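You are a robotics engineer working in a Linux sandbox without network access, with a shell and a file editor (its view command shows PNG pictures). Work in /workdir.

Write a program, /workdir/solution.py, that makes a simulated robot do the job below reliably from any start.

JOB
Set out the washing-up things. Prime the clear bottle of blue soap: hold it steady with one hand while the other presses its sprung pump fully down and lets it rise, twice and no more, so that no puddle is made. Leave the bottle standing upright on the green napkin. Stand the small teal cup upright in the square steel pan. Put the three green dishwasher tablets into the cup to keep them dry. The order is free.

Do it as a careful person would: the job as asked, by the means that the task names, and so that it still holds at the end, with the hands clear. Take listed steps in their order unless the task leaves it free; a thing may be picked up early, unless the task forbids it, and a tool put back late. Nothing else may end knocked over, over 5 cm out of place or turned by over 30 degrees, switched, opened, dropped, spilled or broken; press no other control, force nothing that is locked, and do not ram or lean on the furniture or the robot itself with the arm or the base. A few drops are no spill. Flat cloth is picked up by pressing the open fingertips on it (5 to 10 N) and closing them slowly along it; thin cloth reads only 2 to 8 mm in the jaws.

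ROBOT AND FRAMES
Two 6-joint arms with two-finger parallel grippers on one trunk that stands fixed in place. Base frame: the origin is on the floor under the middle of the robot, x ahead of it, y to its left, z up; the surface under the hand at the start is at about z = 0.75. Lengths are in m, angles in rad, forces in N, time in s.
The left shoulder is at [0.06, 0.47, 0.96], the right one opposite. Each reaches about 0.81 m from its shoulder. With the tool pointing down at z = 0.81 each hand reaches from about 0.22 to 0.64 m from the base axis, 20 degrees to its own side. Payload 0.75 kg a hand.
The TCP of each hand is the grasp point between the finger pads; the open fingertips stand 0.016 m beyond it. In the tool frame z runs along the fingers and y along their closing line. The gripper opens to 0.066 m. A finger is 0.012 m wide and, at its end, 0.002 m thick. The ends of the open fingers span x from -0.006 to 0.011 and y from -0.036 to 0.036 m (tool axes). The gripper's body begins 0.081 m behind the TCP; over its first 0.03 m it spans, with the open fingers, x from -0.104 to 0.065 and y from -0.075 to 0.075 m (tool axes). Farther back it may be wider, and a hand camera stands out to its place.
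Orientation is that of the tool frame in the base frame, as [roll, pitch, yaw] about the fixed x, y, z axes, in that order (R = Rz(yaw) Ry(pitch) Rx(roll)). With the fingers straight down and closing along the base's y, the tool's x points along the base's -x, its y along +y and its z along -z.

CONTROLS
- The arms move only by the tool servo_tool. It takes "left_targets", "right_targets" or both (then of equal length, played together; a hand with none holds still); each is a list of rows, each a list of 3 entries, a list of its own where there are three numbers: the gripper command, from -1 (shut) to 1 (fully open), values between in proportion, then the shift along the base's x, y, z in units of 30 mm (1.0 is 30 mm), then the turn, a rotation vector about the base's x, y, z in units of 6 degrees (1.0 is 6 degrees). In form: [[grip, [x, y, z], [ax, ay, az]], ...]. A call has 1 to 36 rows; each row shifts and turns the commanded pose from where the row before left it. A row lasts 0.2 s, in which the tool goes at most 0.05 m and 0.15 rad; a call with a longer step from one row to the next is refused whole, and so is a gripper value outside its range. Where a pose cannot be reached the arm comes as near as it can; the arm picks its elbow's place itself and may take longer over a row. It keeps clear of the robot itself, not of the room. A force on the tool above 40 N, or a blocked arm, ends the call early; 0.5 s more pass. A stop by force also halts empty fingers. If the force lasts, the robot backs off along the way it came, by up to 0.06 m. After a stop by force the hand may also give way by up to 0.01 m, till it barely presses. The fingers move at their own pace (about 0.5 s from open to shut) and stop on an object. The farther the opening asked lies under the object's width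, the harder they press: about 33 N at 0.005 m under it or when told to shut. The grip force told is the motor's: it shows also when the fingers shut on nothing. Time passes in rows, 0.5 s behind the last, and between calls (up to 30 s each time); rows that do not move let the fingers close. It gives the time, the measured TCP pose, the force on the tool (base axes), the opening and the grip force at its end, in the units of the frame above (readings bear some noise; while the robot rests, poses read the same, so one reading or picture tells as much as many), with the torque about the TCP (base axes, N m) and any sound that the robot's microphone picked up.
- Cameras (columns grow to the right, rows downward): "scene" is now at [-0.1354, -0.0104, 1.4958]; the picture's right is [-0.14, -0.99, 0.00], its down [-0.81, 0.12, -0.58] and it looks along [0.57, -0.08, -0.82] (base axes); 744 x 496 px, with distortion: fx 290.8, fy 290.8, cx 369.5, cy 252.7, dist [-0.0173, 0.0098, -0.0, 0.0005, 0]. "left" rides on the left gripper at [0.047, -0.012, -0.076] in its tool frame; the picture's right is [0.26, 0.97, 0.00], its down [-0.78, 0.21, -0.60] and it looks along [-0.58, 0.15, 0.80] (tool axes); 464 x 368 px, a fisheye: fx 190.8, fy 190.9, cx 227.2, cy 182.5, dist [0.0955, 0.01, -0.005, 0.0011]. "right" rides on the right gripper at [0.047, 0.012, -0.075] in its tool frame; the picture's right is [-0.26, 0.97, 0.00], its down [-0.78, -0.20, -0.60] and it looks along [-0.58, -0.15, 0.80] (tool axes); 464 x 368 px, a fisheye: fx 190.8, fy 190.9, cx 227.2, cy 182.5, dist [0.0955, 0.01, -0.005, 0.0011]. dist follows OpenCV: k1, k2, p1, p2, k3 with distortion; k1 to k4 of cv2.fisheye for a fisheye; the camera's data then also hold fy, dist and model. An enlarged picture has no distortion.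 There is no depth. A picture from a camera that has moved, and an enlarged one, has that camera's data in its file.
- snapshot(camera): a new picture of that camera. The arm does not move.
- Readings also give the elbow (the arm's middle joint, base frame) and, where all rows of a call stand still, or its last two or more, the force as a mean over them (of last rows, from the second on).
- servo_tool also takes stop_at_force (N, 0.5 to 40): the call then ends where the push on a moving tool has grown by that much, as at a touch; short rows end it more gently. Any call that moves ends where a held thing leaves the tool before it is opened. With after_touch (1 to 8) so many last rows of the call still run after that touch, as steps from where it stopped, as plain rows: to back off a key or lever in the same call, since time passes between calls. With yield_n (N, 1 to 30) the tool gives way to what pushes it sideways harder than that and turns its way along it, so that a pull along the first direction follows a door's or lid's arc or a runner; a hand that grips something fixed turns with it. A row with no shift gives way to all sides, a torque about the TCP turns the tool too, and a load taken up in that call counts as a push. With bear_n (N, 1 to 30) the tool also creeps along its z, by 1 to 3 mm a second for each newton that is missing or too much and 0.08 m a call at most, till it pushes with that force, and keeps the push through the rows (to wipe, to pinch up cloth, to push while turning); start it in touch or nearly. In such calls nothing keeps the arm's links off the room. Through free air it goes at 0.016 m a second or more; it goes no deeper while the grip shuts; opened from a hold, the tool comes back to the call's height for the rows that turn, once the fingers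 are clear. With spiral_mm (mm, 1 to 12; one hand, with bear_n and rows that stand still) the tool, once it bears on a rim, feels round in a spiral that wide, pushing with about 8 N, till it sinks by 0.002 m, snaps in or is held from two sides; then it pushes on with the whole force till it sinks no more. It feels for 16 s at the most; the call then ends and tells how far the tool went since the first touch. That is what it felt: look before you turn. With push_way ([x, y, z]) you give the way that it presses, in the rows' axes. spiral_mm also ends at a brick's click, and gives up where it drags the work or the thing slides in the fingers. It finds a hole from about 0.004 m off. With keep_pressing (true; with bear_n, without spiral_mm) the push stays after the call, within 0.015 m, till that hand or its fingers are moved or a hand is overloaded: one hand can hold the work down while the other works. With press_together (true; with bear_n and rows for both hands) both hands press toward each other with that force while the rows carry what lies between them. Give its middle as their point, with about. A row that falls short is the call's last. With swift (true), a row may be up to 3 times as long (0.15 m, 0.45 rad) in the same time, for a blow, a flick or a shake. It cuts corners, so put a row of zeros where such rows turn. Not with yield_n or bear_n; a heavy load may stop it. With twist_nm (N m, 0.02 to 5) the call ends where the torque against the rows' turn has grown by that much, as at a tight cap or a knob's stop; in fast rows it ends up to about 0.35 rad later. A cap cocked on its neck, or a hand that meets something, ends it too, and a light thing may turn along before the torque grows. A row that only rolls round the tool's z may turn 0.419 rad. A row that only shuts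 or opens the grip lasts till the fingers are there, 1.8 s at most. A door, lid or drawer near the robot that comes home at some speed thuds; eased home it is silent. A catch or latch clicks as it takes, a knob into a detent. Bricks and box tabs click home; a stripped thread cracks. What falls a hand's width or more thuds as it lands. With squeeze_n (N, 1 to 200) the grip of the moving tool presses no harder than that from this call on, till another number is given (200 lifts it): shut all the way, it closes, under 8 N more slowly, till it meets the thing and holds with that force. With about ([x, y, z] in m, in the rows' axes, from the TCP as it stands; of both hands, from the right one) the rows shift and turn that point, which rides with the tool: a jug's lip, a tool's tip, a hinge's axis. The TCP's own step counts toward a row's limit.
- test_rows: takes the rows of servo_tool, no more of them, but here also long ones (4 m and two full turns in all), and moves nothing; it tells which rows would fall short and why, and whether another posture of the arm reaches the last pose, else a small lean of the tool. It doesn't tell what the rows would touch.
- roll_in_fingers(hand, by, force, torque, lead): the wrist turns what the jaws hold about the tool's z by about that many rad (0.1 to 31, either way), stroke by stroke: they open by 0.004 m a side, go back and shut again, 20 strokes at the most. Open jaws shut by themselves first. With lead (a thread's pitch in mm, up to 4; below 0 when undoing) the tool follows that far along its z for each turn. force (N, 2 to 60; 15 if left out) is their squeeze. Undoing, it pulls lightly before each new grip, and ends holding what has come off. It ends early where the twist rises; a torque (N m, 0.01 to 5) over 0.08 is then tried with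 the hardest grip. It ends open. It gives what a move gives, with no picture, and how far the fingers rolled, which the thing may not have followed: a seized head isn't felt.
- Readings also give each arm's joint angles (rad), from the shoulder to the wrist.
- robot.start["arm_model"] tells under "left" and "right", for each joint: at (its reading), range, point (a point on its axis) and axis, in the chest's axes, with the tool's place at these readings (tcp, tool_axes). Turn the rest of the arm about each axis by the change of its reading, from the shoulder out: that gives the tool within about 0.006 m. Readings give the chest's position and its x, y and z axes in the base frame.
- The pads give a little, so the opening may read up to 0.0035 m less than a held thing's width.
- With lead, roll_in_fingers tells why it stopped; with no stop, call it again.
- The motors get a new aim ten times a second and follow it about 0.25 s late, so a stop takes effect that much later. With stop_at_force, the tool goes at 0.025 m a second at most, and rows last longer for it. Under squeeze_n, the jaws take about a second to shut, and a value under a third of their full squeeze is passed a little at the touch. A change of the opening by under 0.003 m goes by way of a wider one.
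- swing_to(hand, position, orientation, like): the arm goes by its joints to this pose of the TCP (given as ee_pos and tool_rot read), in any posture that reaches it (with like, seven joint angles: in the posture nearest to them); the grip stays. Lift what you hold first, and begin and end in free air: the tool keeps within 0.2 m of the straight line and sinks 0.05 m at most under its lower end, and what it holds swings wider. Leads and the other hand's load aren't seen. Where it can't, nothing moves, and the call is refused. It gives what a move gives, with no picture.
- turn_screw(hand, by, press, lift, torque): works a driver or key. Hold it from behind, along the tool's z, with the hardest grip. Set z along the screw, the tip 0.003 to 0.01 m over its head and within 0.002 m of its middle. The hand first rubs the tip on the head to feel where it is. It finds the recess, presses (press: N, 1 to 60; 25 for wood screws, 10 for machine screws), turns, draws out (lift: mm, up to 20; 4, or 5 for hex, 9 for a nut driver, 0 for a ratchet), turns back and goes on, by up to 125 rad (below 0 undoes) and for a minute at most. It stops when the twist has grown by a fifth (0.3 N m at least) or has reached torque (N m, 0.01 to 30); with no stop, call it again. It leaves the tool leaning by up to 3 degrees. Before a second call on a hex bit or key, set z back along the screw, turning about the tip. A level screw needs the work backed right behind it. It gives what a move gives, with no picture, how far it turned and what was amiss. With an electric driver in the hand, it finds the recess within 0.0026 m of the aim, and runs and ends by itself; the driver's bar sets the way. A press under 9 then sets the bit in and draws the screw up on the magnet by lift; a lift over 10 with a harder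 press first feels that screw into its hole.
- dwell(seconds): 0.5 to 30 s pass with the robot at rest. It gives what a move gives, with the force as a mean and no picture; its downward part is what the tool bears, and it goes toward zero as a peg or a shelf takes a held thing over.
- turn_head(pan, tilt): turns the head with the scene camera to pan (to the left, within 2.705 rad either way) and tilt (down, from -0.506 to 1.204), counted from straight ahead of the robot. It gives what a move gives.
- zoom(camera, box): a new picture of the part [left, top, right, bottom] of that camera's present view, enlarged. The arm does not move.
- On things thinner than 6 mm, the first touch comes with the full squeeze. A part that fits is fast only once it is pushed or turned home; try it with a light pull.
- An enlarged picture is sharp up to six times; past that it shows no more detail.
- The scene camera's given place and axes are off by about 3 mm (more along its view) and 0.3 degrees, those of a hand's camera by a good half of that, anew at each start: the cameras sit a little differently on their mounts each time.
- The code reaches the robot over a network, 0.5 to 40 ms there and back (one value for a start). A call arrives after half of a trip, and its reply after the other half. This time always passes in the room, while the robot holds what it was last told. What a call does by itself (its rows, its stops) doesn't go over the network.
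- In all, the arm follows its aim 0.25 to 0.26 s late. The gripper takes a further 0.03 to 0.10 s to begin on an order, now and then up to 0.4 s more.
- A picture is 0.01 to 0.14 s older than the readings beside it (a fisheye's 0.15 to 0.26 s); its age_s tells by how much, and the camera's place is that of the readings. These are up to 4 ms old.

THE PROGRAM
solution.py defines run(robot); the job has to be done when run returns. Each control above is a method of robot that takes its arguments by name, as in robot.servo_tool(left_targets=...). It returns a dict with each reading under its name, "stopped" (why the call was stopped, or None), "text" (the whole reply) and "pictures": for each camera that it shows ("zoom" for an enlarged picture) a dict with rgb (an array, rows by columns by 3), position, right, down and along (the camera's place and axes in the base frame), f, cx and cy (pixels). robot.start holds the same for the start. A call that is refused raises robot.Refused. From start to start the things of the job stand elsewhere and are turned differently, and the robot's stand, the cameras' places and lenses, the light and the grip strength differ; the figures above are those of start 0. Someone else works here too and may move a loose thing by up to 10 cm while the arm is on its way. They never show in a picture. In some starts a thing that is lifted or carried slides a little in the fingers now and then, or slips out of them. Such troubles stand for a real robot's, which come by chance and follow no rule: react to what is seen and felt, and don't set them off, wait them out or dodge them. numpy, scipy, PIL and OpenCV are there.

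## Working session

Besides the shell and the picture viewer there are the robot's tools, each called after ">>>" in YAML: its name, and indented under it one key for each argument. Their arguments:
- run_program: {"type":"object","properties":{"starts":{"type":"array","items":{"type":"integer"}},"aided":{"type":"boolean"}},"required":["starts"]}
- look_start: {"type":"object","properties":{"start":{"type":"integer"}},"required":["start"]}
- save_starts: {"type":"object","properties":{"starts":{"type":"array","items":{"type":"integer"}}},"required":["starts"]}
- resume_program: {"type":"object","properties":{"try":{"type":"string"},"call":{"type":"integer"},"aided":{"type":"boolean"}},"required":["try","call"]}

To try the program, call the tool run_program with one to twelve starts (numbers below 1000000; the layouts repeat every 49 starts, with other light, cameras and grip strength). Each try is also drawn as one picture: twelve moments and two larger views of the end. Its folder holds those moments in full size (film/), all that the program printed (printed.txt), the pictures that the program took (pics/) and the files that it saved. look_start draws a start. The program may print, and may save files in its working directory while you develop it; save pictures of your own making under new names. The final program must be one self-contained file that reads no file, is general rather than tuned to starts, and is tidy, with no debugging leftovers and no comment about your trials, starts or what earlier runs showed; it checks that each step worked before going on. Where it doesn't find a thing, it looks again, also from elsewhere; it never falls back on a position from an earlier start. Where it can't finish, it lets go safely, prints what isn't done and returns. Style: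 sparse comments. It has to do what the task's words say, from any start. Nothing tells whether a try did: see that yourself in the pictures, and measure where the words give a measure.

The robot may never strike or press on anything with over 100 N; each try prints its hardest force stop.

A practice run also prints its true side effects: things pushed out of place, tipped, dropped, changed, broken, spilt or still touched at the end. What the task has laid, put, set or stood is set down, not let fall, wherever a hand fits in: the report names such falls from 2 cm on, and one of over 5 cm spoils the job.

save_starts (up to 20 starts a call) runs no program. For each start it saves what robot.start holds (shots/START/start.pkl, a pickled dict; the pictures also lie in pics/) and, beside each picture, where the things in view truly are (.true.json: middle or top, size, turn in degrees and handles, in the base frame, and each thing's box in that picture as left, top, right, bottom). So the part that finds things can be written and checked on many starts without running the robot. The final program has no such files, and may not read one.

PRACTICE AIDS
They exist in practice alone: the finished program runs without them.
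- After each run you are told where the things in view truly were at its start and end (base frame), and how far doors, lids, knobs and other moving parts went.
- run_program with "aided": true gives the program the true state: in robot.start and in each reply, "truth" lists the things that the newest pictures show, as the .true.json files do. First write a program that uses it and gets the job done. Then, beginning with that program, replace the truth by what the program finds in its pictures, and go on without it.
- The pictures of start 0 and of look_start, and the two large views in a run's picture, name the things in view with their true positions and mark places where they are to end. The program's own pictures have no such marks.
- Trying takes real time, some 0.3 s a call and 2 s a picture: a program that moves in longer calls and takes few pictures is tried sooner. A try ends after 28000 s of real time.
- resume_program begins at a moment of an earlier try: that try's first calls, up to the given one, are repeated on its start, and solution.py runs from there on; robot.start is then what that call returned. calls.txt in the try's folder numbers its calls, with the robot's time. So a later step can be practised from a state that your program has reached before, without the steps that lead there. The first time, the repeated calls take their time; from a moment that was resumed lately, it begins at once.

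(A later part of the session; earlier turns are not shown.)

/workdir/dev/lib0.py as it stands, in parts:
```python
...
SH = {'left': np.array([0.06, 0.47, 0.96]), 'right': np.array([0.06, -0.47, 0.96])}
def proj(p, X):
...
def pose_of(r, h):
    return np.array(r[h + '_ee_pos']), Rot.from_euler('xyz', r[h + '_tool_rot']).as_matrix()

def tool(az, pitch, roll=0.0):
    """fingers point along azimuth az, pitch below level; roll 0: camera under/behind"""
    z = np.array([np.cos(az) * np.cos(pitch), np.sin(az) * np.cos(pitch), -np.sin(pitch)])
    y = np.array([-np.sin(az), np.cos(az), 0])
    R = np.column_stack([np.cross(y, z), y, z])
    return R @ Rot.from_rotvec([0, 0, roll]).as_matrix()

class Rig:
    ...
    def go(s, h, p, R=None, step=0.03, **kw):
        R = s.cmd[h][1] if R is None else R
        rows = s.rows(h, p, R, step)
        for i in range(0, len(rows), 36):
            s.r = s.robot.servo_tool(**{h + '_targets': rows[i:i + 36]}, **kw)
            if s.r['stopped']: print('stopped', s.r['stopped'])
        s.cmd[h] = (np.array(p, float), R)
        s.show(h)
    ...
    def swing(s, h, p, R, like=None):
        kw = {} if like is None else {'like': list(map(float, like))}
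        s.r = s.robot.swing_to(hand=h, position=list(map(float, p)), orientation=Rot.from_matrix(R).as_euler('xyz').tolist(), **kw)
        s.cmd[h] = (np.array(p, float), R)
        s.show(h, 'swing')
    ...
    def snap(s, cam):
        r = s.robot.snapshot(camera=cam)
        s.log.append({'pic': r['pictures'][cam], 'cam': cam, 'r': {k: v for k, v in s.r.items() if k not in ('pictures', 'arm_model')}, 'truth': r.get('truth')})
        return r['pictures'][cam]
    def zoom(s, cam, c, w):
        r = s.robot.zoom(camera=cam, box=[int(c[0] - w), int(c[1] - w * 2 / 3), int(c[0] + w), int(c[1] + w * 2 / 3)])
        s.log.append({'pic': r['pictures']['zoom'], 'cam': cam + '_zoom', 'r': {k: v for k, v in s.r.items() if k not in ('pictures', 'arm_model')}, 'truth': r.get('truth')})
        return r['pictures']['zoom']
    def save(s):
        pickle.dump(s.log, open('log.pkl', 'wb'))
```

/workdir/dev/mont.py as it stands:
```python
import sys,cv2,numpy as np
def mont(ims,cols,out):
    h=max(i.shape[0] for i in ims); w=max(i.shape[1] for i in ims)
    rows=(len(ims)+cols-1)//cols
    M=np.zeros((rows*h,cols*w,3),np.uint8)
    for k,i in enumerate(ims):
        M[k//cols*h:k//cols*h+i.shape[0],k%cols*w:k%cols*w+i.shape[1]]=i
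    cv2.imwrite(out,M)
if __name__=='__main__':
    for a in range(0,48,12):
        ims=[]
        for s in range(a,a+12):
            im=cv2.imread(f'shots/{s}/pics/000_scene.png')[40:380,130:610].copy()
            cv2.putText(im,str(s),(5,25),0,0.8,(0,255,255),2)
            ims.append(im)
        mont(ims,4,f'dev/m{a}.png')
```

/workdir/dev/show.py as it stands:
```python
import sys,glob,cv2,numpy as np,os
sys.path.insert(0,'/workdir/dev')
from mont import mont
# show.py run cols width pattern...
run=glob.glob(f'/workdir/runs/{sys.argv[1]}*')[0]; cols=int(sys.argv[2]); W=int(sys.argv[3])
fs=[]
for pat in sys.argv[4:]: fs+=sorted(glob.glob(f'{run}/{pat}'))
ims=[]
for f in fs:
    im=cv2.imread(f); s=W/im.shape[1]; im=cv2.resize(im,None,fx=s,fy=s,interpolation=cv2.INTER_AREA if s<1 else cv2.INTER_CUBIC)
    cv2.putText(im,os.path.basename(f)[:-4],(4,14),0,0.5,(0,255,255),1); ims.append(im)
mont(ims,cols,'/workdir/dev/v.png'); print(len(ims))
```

View /workdir/dev/v1.png

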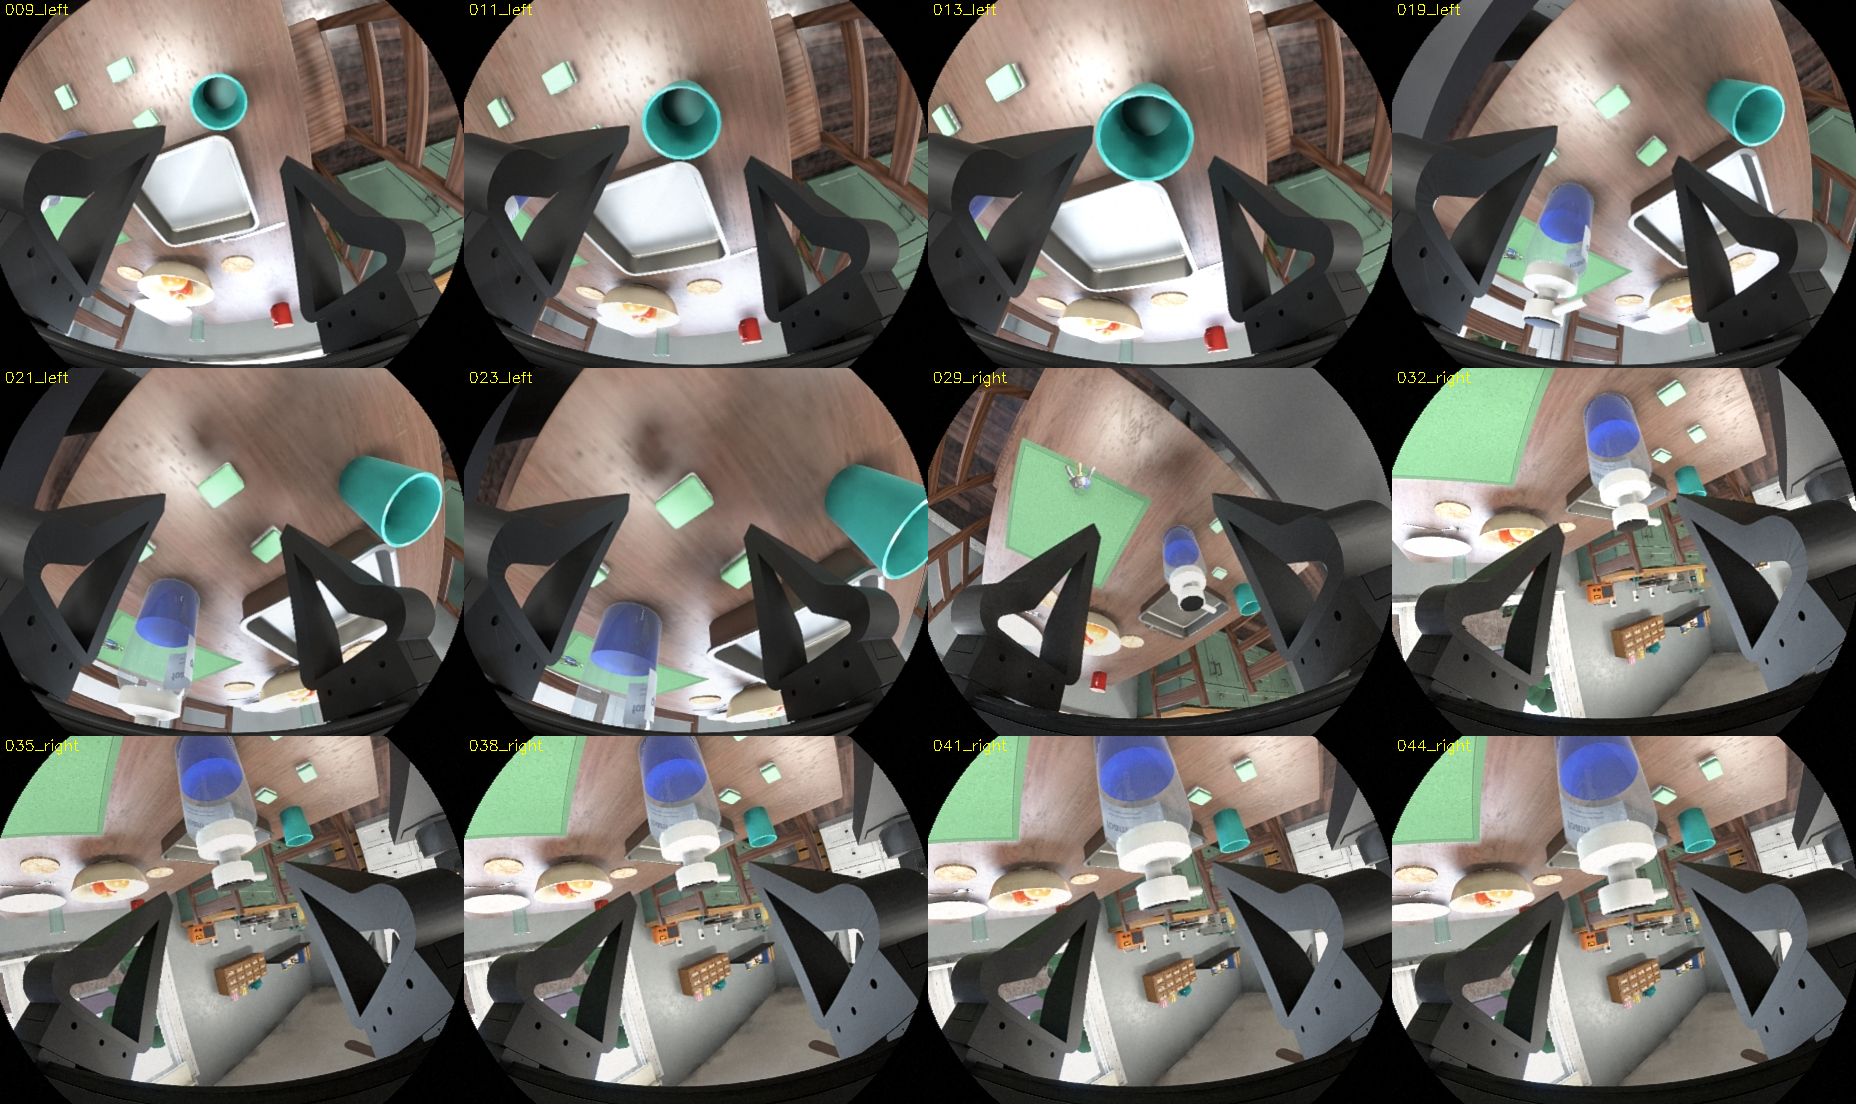

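View /workdir/dev/v.png

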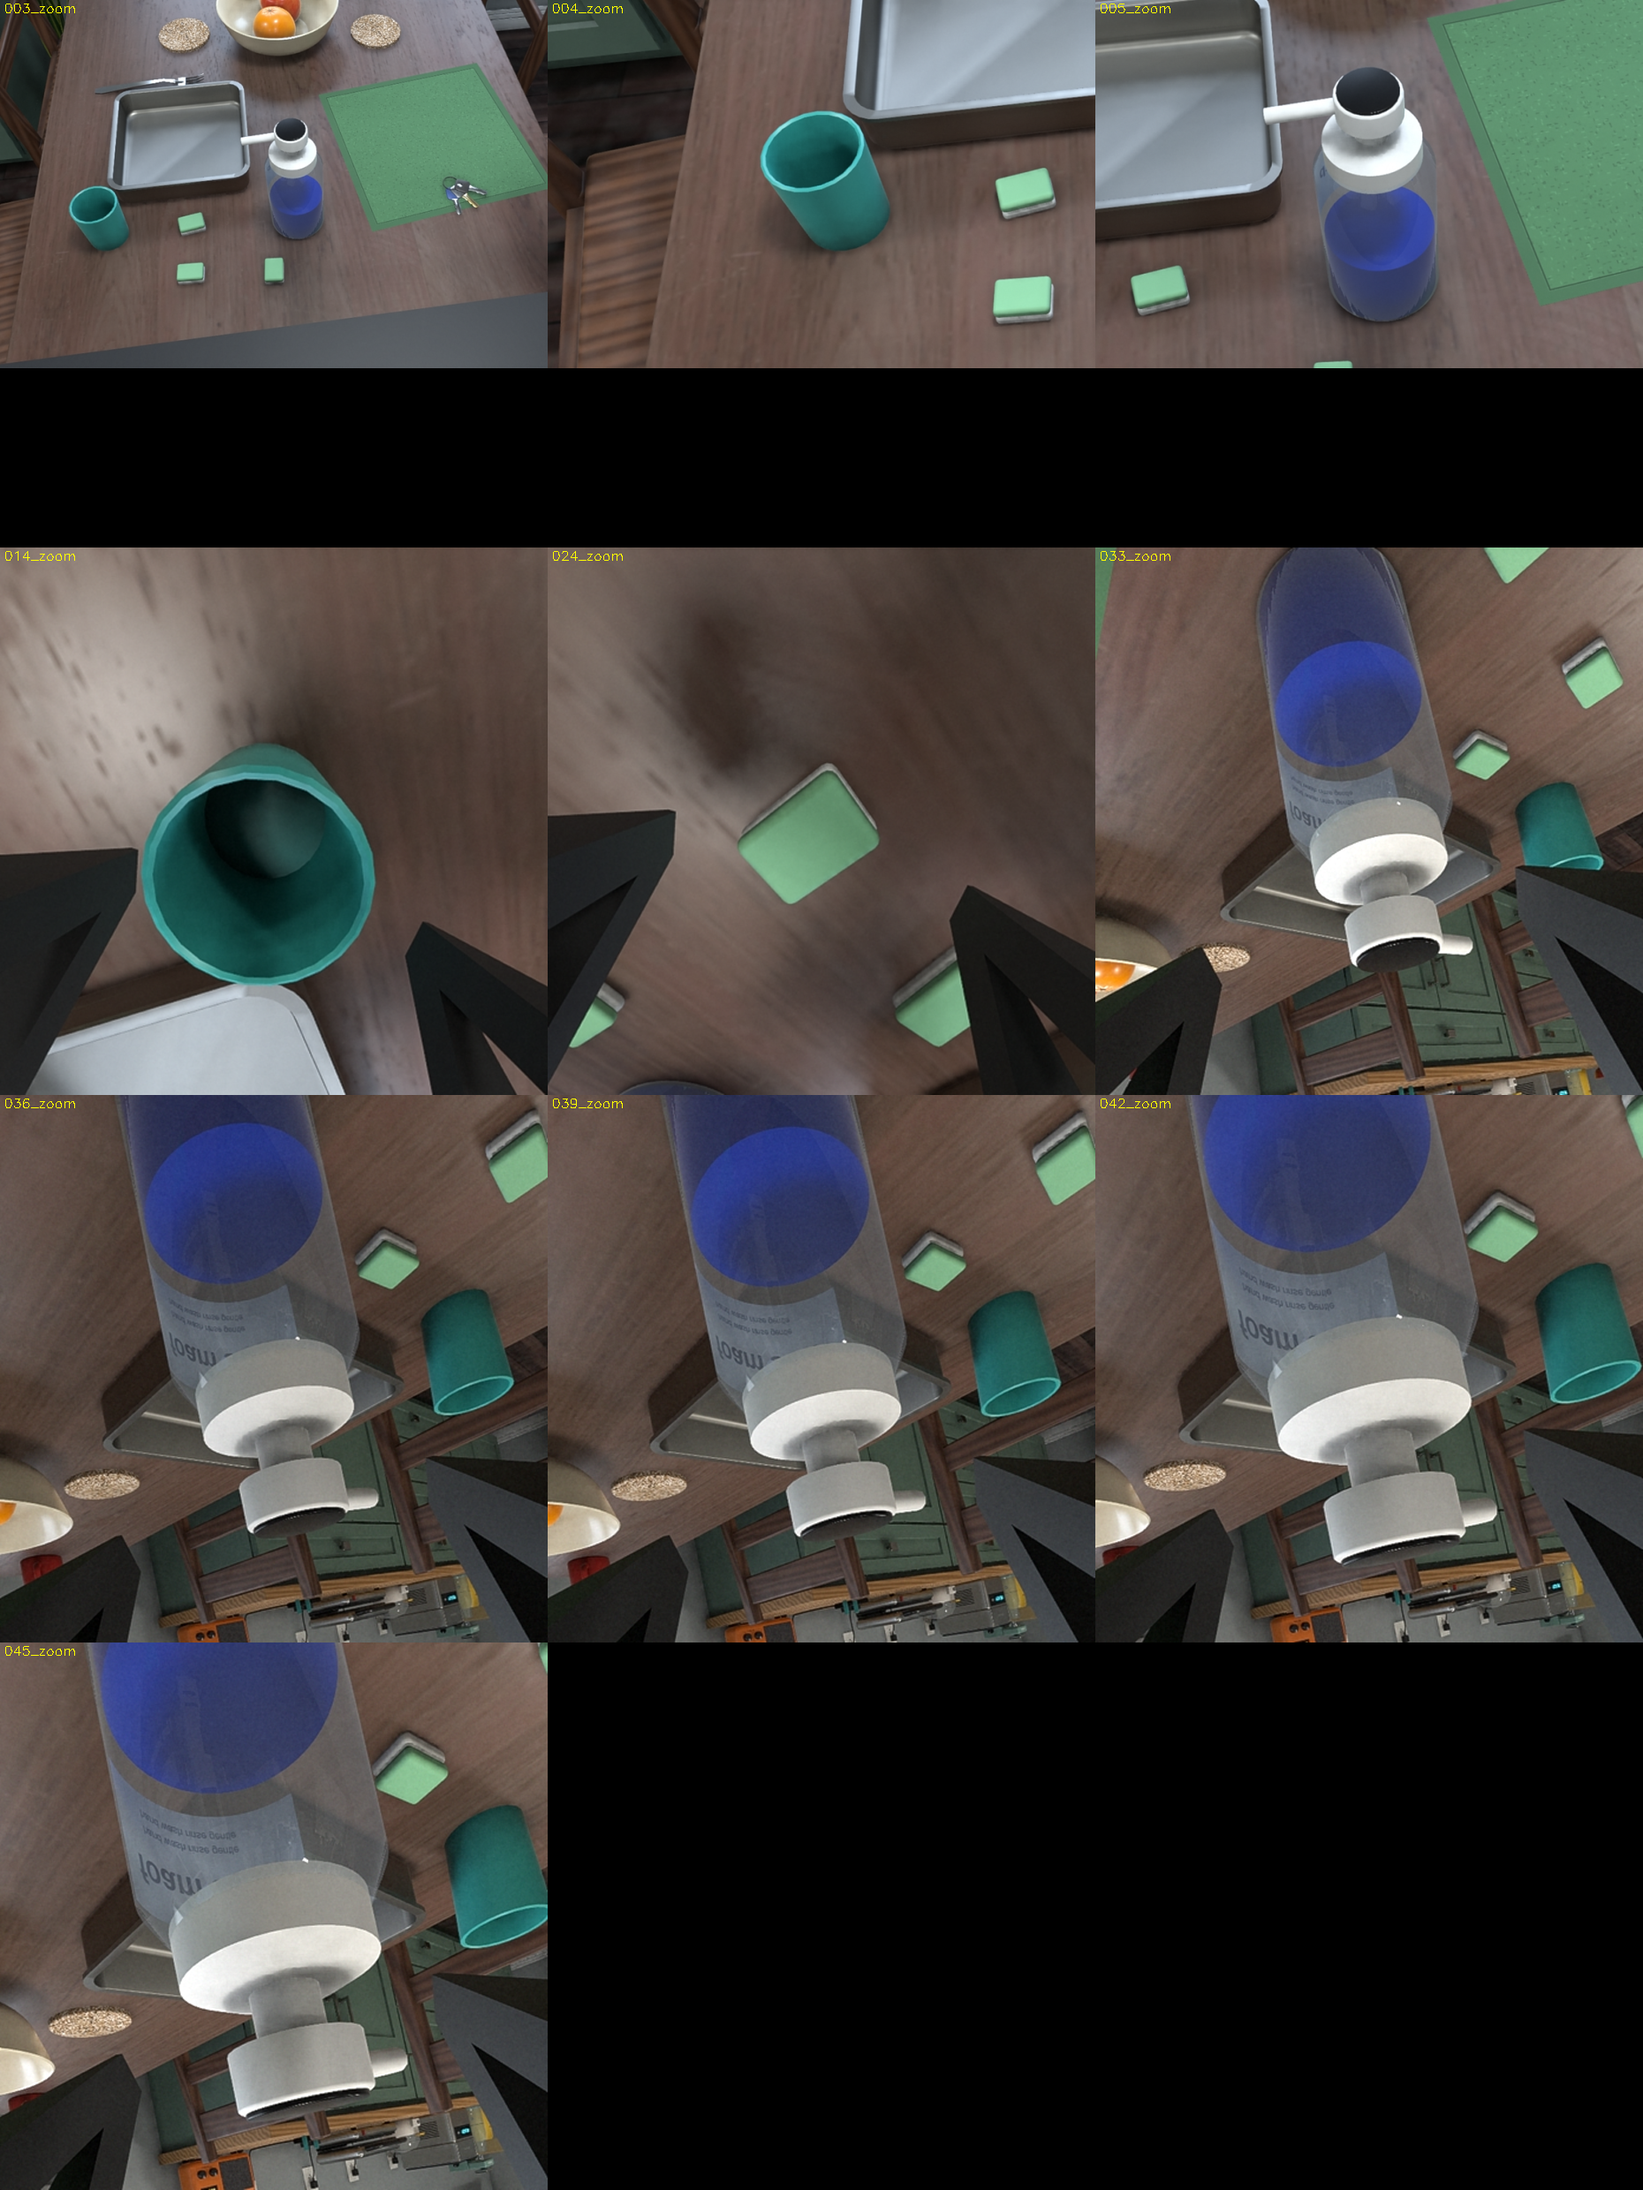

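```bash
cd /workdir; for n in 003 014 024 033 045; do cat runs/006_start0/pics/${n}_zoom.json; python3 -c "
import cv2; print(cv2.imread('runs/006_start0/pics/${n}_zoom.png').shape)"; done; cat runs/006_start0/pics/013_left.json; ls runs/006_start0; python3 - <<'E'
import pickle
L=pickle.load(open('/workdir/runs/006_start0/log.pkl','rb'))
for i,e in enumerate(L): print(i,e['cam'],e['pic']['rgb'].shape, [t.get('box') for t in (e['truth'] or [])][:4])
print({k:v for k,v in L[0]['r'].items() if k not in ('text','truth')})
E
```

```text
{"position": [-0.1354, -0.0104, 1.4958], "right": [-0.1439, -0.9896, 0.0], "down": [-0.809, 0.1177, -0.5759], "along": [0.5699, -0.0829, -0.8175], "f": 827.8, "cx": 456.9, "cy": 295.2, "age_s": 0.026}(500, 744, 3)
{"position": [0.3534, 0.2697, 0.9327], "right": [0.3065, 0.9518, -0.014], "down": [0.7665, -0.2381, 0.5966], "along": [0.5645, -0.1936, -0.8024], "f": 367.8, "cx": 240.5, "cy": 370.3, "age_s": 0.223}(464, 464, 3)
{"position": [0.2724, 0.165, 0.8802], "right": [0.6206, 0.784, -0.0147], "down": [0.635, -0.4915, 0.5959], "along": [0.46, -0.3791, -0.8029], "f": 377.1, "cx": 235.1, "cy": 340.8, "age_s": 0.231}(464, 464, 3)
{"position": [0.2564, -0.1878, 1.0131], "right": [-0.6748, 0.7137, 0.1879], "down": [0.2653, -0.0029, 0.9642], "along": [0.6887, 0.7004, -0.1874], "f": 415.0, "cx": 226.6, "cy": 399.8, "age_s": 0.173}(464, 464, 3)
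{"position": [0.2933, -0.1375, 0.9555], "right": [-0.6901, 0.6941, 0.205], "down": [0.1741, -0.1157, 0.9779], "along": [0.7026, 0.7105, -0.041], "f": 411.5, "cx": 238.2, "cy": 409.3, "age_s": 0.197}(464, 464, 3)
{"position": [0.3533, 0.2697, 0.9327], "right": [0.3065, 0.9518, -0.014], "down": [0.7665, -0.2381, 0.5965], "along": [0.5645, -0.1936, -0.8025], "f": 190.8, "cx": 227.2, "cy": 182.5, "fy": 190.9, "dist": [0.0955, 0.01, -0.005, 0.0011], "model": "fisheye", "age_s": 0.236}calls.txt
film
film.png
log.pkl
pics
printed.txt
solution.py
0 scene_zoom (500, 744, 3) [None, None, None, None]
1 scene_zoom (500, 744, 3) [None, None, None, None]
2 scene_zoom (500, 744, 3) [None, None, None, None]
3 left (368, 464, 3) [None, None, None, None]
4 left (368, 464, 3) [None, None, None, None]
5 left (368, 464, 3) [None, None, None, None]
6 left_zoom (464, 464, 3) [None, None, None, None]
7 left (368, 464, 3) [None, None, None, None]
8 left (368, 464, 3) [None, None, None, None]
9 left (368, 464, 3) [None, None, None, None]
10 left_zoom (464, 464, 3) [None, None, None, None]
11 right (368, 464, 3) [None, None, None, None]
12 right (368, 464, 3) [None, None, None, None]
13 right_zoom (464, 464, 3) [None, None, None, None]
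14 right (368, 464, 3) [None, None, None, None]
15 right_zoom (464, 464, 3) [None, None, None, None]
16 right (368, 464, 3) [None, None, None, None]
17 right_zoom (464, 464, 3) [None, None, None, None]
18 right (368, 464, 3) [None, None, None, None]
19 right_zoom (464, 464, 3) [None, None, None, None]
20 right (368, 464, 3) [None, None, None, None]
21 right_zoom (464, 464, 3) [None, None, None, None]
22 scene (496, 744, 3) [None, None, None, None]
{'stopped': None, 'time': 4.9, 'left_ee_pos': [0.2823, 0.4189, 1.1033], 'left_tool_rot': [3.138, -0.009, 3.138], 'left_force': [9.9, -3.0, 5.8], 'left_torque': [0.03, -0.36, 0.05], 'left_grip_width': 0.066, 'left_gripper_force': 0.1, 'left_joint angles': [0.227, -0.415, 0.0, 1.838, -0.002, 1.73, 0.223], 'left_elbow': [-0.0051, 0.4851, 1.2589], 'right_ee_pos': [0.2634, -0.37, 1.1335], 'right_tool_rot': [-3.137, -0.01, -3.14], 'right_force': [9.5, 6.5, 4.6], 'right_torque': [0.03, -0.39, -0.04], 'right_grip_width': 0.066, 'right_gripper_force': 0.1, 'right_joint angles': [0.457, -0.4, 0.0, 1.723, 0.0, 1.831, 0.456], 'right_elbow': [0.0039, -0.4972, 1.2588], "left joints allow a turn about the tool's z of": [3.142, -2.793], 'chest position': [-0.0001, -0.0, 0.9601], 'chest axes': [[1.0, 0.0, 0.0], [0.0, 1.0, 0.0], [0.0, 0.0, 1.0]], 'head pan, tilt': [-0.145, 0.956]}
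```

```bash
cd /workdir; cat > dev/vis0.py <<'E'
import numpy as np, cv2, json, pickle
from scipy.spatial.transform import Rotation as Rot
from scipy.ndimage import map_coordinates
from scipy.optimize import least_squares

class View:
    def __init__(s, pic):
        s.rgb = np.asarray(pic['rgb']); s.pos = np.array(pic['position'], float)
        u, _, v = np.linalg.svd(np.column_stack([pic['right'], pic['down'], pic['along']]))
        s.R = u @ v
        s.f = np.array([pic['f'], pic.get('fy', pic['f'])]); s.c = np.array([pic['cx'], pic['cy']])
        s.k = pic.get('dist'); s.model = pic.get('model')
    def project(s, X):
        x, y, z = ((np.atleast_2d(X) - s.pos) @ s.R).T
        if s.model == 'fisheye':
            r = np.hypot(x, y) + 1e-12; t = np.arctan2(r, z); k = s.k
            g = t * (1 + k[0] * t**2 + k[1] * t**4 + k[2] * t**6 + k[3] * t**8) / r
        else:
            g = 1 / z
            if s.model:
                r2 = (x * x + y * y) * g * g
                g = g * (1 + s.k[0] * r2 + s.k[1] * r2**2)
        return np.column_stack([x * g, y * g]) * s.f + s.c
def load(path):
    p = json.load(open(path + '.json')); p['rgb'] = cv2.imread(path + '.png')[:, :, ::-1]
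    return View(p)
def ring(r, z, n=48):
    a = np.arange(n) * 2 * np.pi / n
    return np.column_stack([r * np.cos(a), r * np.sin(a), np.full(n, z)])
def rrect(a, b, r, z, n=5):
    out = []
    for k, (sx, sy) in enumerate(((1, 1), (-1, 1), (-1, -1), (1, -1))):
        t = (k + np.linspace(0, 1, n)) * np.pi / 2
        out.append(np.column_stack([sx * (a - r) + r * np.cos(t), sy * (b - r) + r * np.sin(t), np.full(n, z)]))
    return np.vstack(out)
def draw(im, v, P, col=(0, 0, 255), s=1, hull=True):
    uv = (v.project(P) + 0.5) * s - 0.5
    if hull: uv = cv2.convexHull(uv.astype(np.float32))[:, 0]
    cv2.polylines(im, [np.round(uv * 16).astype(np.int32)], True, col, 1, cv2.LINE_AA, 4)
E
cat > dev/geo.py <<'E'
import sys; sys.path.insert(0,'dev')
from vis0 import *
# manual point picks: overlay of guessed models on the scene zooms
v=load('runs/006_start0/pics/005_zoom'); s=2
im=cv2.resize(v.rgb[:,:,::-1],None,fx=s,fy=s,interpolation=cv2.INTER_CUBIC).copy()
B=np.array([0.389,-0.027,0])+eval(sys.argv[1])
for r,z in ((0.039,0.752),(0.039,0.868),(0.030,0.889),(0.030,0.907),(0.021,0.923),(0.021,0.942),(0.018,0.944),(0.036,0.828)):
    draw(im,v,ring(r,z)+B,s=s)
draw(im,v,np.array([[0,0,0.932],[0.002,0.06,0.932]])+B,s=s,hull=False)
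im=im[130:950,400:1000]
v=load('runs/006_start0/pics/004_zoom')
im2=cv2.resize(v.rgb[:,:,::-1],None,fx=s,fy=s,interpolation=cv2.INTER_CUBIC).copy()
d=np.array(eval(sys.argv[1]))
for r,z in ((0.031,0.825),(0.028,0.825),(0.028,0.75)): draw(im2,v,ring(r,z)+[0.4,0.25,0]+d,s=s)
for c,y in (([0.396,0.129,0],-81),([0.312,0.131,0],-93)):
    for z in (0.75,0.758,0.766): draw(im2,v,rrect(.018,.013,.003,z)@Rot.from_euler('z',y,degrees=True).as_matrix().T+c+d,s=s)
draw(im2,v,rrect(.1,.1,.02,0.795)+[0.55,0.14,0]+d,s=s)
cv2.imwrite('dev/v.png',np.hstack([im,im2[130:950,540:1488]]))
E
python3 dev/geo.py "[0,0,0]"
```

```text
(no output)
```

View /workdir/dev/v.png

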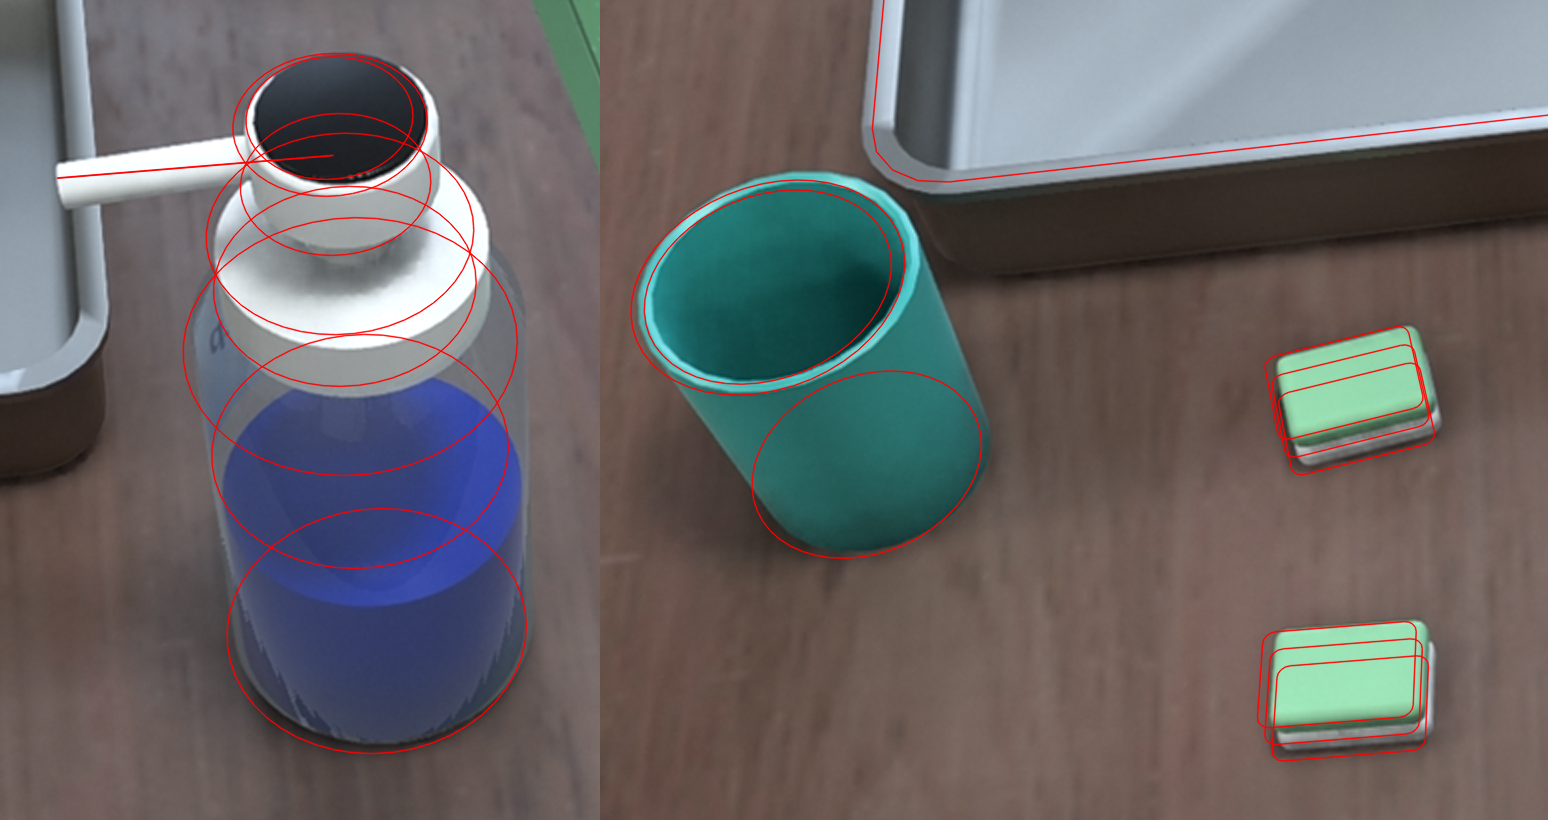

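```bash
cd /workdir; cat >> dev/lib0.py <<'E'

def ik(h, p, R, sign):
    s = 1 if h == 'right' else -1
    w = np.asarray(p) - 0.1998 * R[:, 2] - SH[h]
    az = np.arctan2(w[1], w[0]); r = np.hypot(w[0], w[1]); D = np.hypot(r, w[2])
    L1, L2, a = 0.3059, 0.3, 0.1974
    if D > L1 + L2: return None
    up = np.arctan2(r, w[2]) - np.arccos((L1**2 + D**2 - L2**2) / (2 * L1 * D))
    fore = np.arctan2(r, w[2]) + np.arccos((L2**2 + D**2 - L1**2) / (2 * L2 * D))
    R0 = np.array([[0, 0, 1], [0, 1, 0], [-1, 0, 0]])
    M = Rot.from_euler('ZY', [az, fore - np.pi / 2]).as_matrix().T @ R @ R0.T
    q5 = sign * np.arccos(np.clip(M[0, 0], -1, 1))
    q4 = np.arctan2(sign * M[1, 0], -sign * M[2, 0])
    q6 = np.arctan2(sign * M[0, 1], sign * M[0, 2])
    return np.array([s * az, up - a, 0, fore - up + a, s * q4, q5, s * q6])
E
python3 - <<'E'
import sys; sys.path.insert(0,'/workdir/dev')
from lib0 import *
L=pickle.load(open('/workdir/runs/006_start0/log.pkl','rb'))
for e in L[3::5]:
    for h in SH:
        print(np.round(ik(h,*pose_of(e['r'],h),1)-e['r'][h+'_joint angles'],3))
E
cat > dev/e3.py <<'E'
def find(tr, n):
    return [t for t in tr if t['name'] == n]
def run(robot):
    g = Rig(robot)
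    sc = robot.start['pictures']['scene']
    tr = robot.start['truth']
    B = np.array(find(tr, 'hand soap bottle')[0]['centre']); B[2] = 0.894
    g.go('right', [0.26, -0.37, 1.13])
    g.go('left', [0.28, 0.42, 1.10])
    az = np.arctan2(*(B - SH['right'])[1::-1])
    for dl, pit, roll in ((0, 5, 0), (-0.5, 10, np.pi)):
        R = tool(az + dl, np.radians(pit), roll)
        u = np.array([np.cos(az + dl), np.sin(az + dl), 0])
        P = B - 0.14 * u + [0, 0, 0.12]
        print(ik('right', P, R, -1))
        g.swing('right', P, R, like=ik('right', P, R, -1))
        for d, dz in ((0.10, 0.05), (0.06, 0.008), (0.045, 0.008)):
            g.go('right', B - d * u + [0, 0, dz], R)
            p = g.snap('right')
            g.zoom('right', proj(p, B), 100)
        g.zoom('scene', proj(sc, B - 0.03 * u), 70)
        g.go('right', P, R)
    g.save()
E
cat dev/lib0.py dev/e3.py > solution.py
```

```text
[-0.    -0.002  0.     0.002  0.001  0.001 -0.001]
[ 0.    -0.002  0.     0.002  0.    -0.001  0.001]
[-0.001 -0.001  0.     0.003 -0.001 -0.003  0.001]
[-0.001 -0.003  0.     0.002  0.001 -0.001  0.002]
[ 0.001 -0.001  0.     0.     0.001  0.001  0.002]
[ 0.001 -0.001  0.     0.001 -0.004 -0.002  0.006]
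[-0.001 -0.001  0.     0.     0.     0.002  0.001]
[-0.001 -0.002  0.     0.002  0.081 -0.001 -0.081]
```

>>> run_program:
  starts: [0]
  aided: true

```text
start 0: the program ran to its end; ended at 20 s after 26 calls; force stops 0; side effects: none; picture: runs/007_start0/film.png
truly, at the start (base frame, m): hand soap bottle middle [0.389, -0.027, 0.828], turned 178.0 degrees; hand soap pump middle [0.389, -0.023, 0.928], slid to -0.0 (shut 0.0, open 0.013); green napkin middle [0.52, -0.26, 0.75], its own corners [[0.647, -0.091, 0.75], [0.35, -0.133, 0.75], [0.392, -0.43, 0.75], [0.689, -0.388, 0.75]], 100% lying open; brush cup middle [0.4, 0.25, 0.788], turned 180.0 degrees; cakepan top [0.55, 0.14, 0.754], turned 180.0 degrees; dishwasher tablet middle [0.396, 0.129, 0.758], turned -81.0 degrees; dishwasher tablet middle [0.312, 0.131, 0.758], turned -93.0 degrees; dishwasher tablet middle [0.299, 0.016, 0.758], turned -5.0 degrees; cake pan middle [0.55, 0.14, 0.772], turned 180.0 degrees; bunch of keys middle [0.4, -0.28, 0.754], turned -150.0 degrees
truly, at the end (base frame, m): hand soap bottle middle [0.389, -0.027, 0.828], turned 178.0 degrees; hand soap pump middle [0.389, -0.023, 0.928], slid to -0.0 (shut 0.0, open 0.013); green napkin middle [0.52, -0.26, 0.75], its own corners [[0.647, -0.091, 0.75], [0.35, -0.133, 0.75], [0.392, -0.43, 0.75], [0.689, -0.388, 0.75]], 100% lying open; brush cup middle [0.4, 0.25, 0.788], turned 180.0 degrees; cakepan top [0.55, 0.14, 0.754], turned 180.0 degrees; dishwasher tablet middle [0.396, 0.129, 0.758], turned -81.0 degrees; dishwasher tablet middle [0.312, 0.131, 0.758], turned -93.0 degrees; dishwasher tablet middle [0.299, 0.016, 0.758], turned -5.0 degrees; bunch of keys middle [0.4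, -0.28, 0.754], turned -150.0 degrees; cake pan middle [0.55, 0.14, 0.772], turned 180.0 degrees
truly, parts that move: hand soap pump slides from 0 (shut) to 13 (open) mm: -0 at the start, -0 to -0 on the way, -0 at the end
 right t 2.5 p [ 0.2639 -0.3689  1.1337] err mm [3.9 1.1 3.7] deg [0.3 0.1 0.1] F [10.3, 7.0, 8.4] q [0.461, -0.398, 0.0, 1.719, -0.002, 1.829, 0.457] w 0.066
 left t 4.9 p [0.2823 0.4189 1.1033] err mm [ 2.3 -1.1  3.3] deg [-0.4  0.1 -0.1] F [9.9, -3.0, 5.8] q [0.227, -0.415, 0.0, 1.838, -0.002, 1.73, 0.223] w 0.066
[ 9.32007035e-01 -1.17474692e-01  0.00000000e+00  2.58032966e+00
 -4.37179024e-16 -8.04792176e-01  2.76156623e-16]
swing right t 8.5 p [ 0.3071 -0.1399  1.0136] err mm [ 1.6 -0.5 -0.4] deg [-0.2  0.3 -0.1] F [3.4, 1.1, 8.6] q [0.927, -0.117, 0.0, 2.574, -0.005, -0.792, 0.005] w 0.066
 right t 9.7 p [ 0.3273 -0.1111  0.9407] err mm [-2.1 -3.8 -3.3] deg [-0.9  0.9  0. ] F [-5.6, -9.3, 6.8] q [0.93, 0.239, 0.0, 2.491, -0.002, -1.047, 0.003] w 0.066
 right t 10.6 p [ 0.3509 -0.0792  0.8953] err mm [-2.3 -4.  -6.7] deg [-1.  1.  0.] F [-5.0, -8.3, 8.4] q [0.93, 0.469, 0.0, 2.332, -0.002, -1.119, 0.003] w 0.066
 right t 11.4 p [ 0.3606 -0.0657  0.8962] err mm [-1.6 -2.6 -5.8] deg [-0.6  0.6  0. ] F [-6.0, -10.2, 6.3] q [0.93, 0.494, 0.0, 2.271, -0.002, -1.089, 0.002] w 0.066
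 right t 13.0 p [ 0.3068 -0.136   1.0024] err mm [  1.3   3.4 -11.6] deg [-1.4  0.9  0. ] F [7.3, 10.9, -8.9] q [0.937, -0.08, 0.0, 2.571, 0.009, -0.805, -0.007] w 0.066
[ 1.49420799  0.08150408  0.          2.24336727  1.34042685 -1.08328257
  2.33693049]
swing right t 15.4 p [ 0.2622 -0.0891  1.0088] err mm [ 0.3 -3.5 -5.2] deg [-1.1  0.2  0.1] F [0.9, -12.3, 2.4] q [1.491, 0.082, 0.0, 2.257, 1.34, -1.077, 2.332] w 0.066
 right t 16.6 p [ 0.2953 -0.0719  0.9377] err mm [-2.9 -3.  -6.3] deg [-1.   0.7  0.2] F [-2.8, -12.3, 6.1] q [1.391, 0.33, 0.0, 2.218, 1.148, -1.075, 2.583] w 0.066
 right t 17.5 p [ 0.3314 -0.0563  0.898 ] err mm [-3.1 -4.2 -4. ] deg [-1.   0.4  0. ] F [-5.3, -11.7, 6.0] q [1.297, 0.497, 0.0, 2.124, 1.023, -1.073, 2.681] w 0.066
 right t 18.3 p [ 0.3451 -0.0498  0.8971] err mm [-3.  -4.  -4.9] deg [-0.6  0.6 -0. ] F [-6.0, -12.7, 5.3] q [1.265, 0.517, 0.0, 2.082, 0.998, -1.047, 2.679] w 0.066
 right t 19.9 p [ 0.2634 -0.0827  0.9992] err mm [  1.5   2.9 -14.8] deg [-1.7  0.5  0.1] F [2.4, 14.8, -5.8] q [1.489, 0.12, 0.0, 2.239, 1.335, -1.073, 2.344] w 0.066
```

```bash
cd /workdir; python3 dev/show.py 007 4 440 'pics/*zoom.png'; ls runs/007_start0/pics/*zoom.png | xargs -n1 basename | tr '\n' ' '
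```

```text
8
007_zoom.png 010_zoom.png 013_zoom.png 014_zoom.png 020_zoom.png 023_zoom.png 026_zoom.png 027_zoom.png 
```

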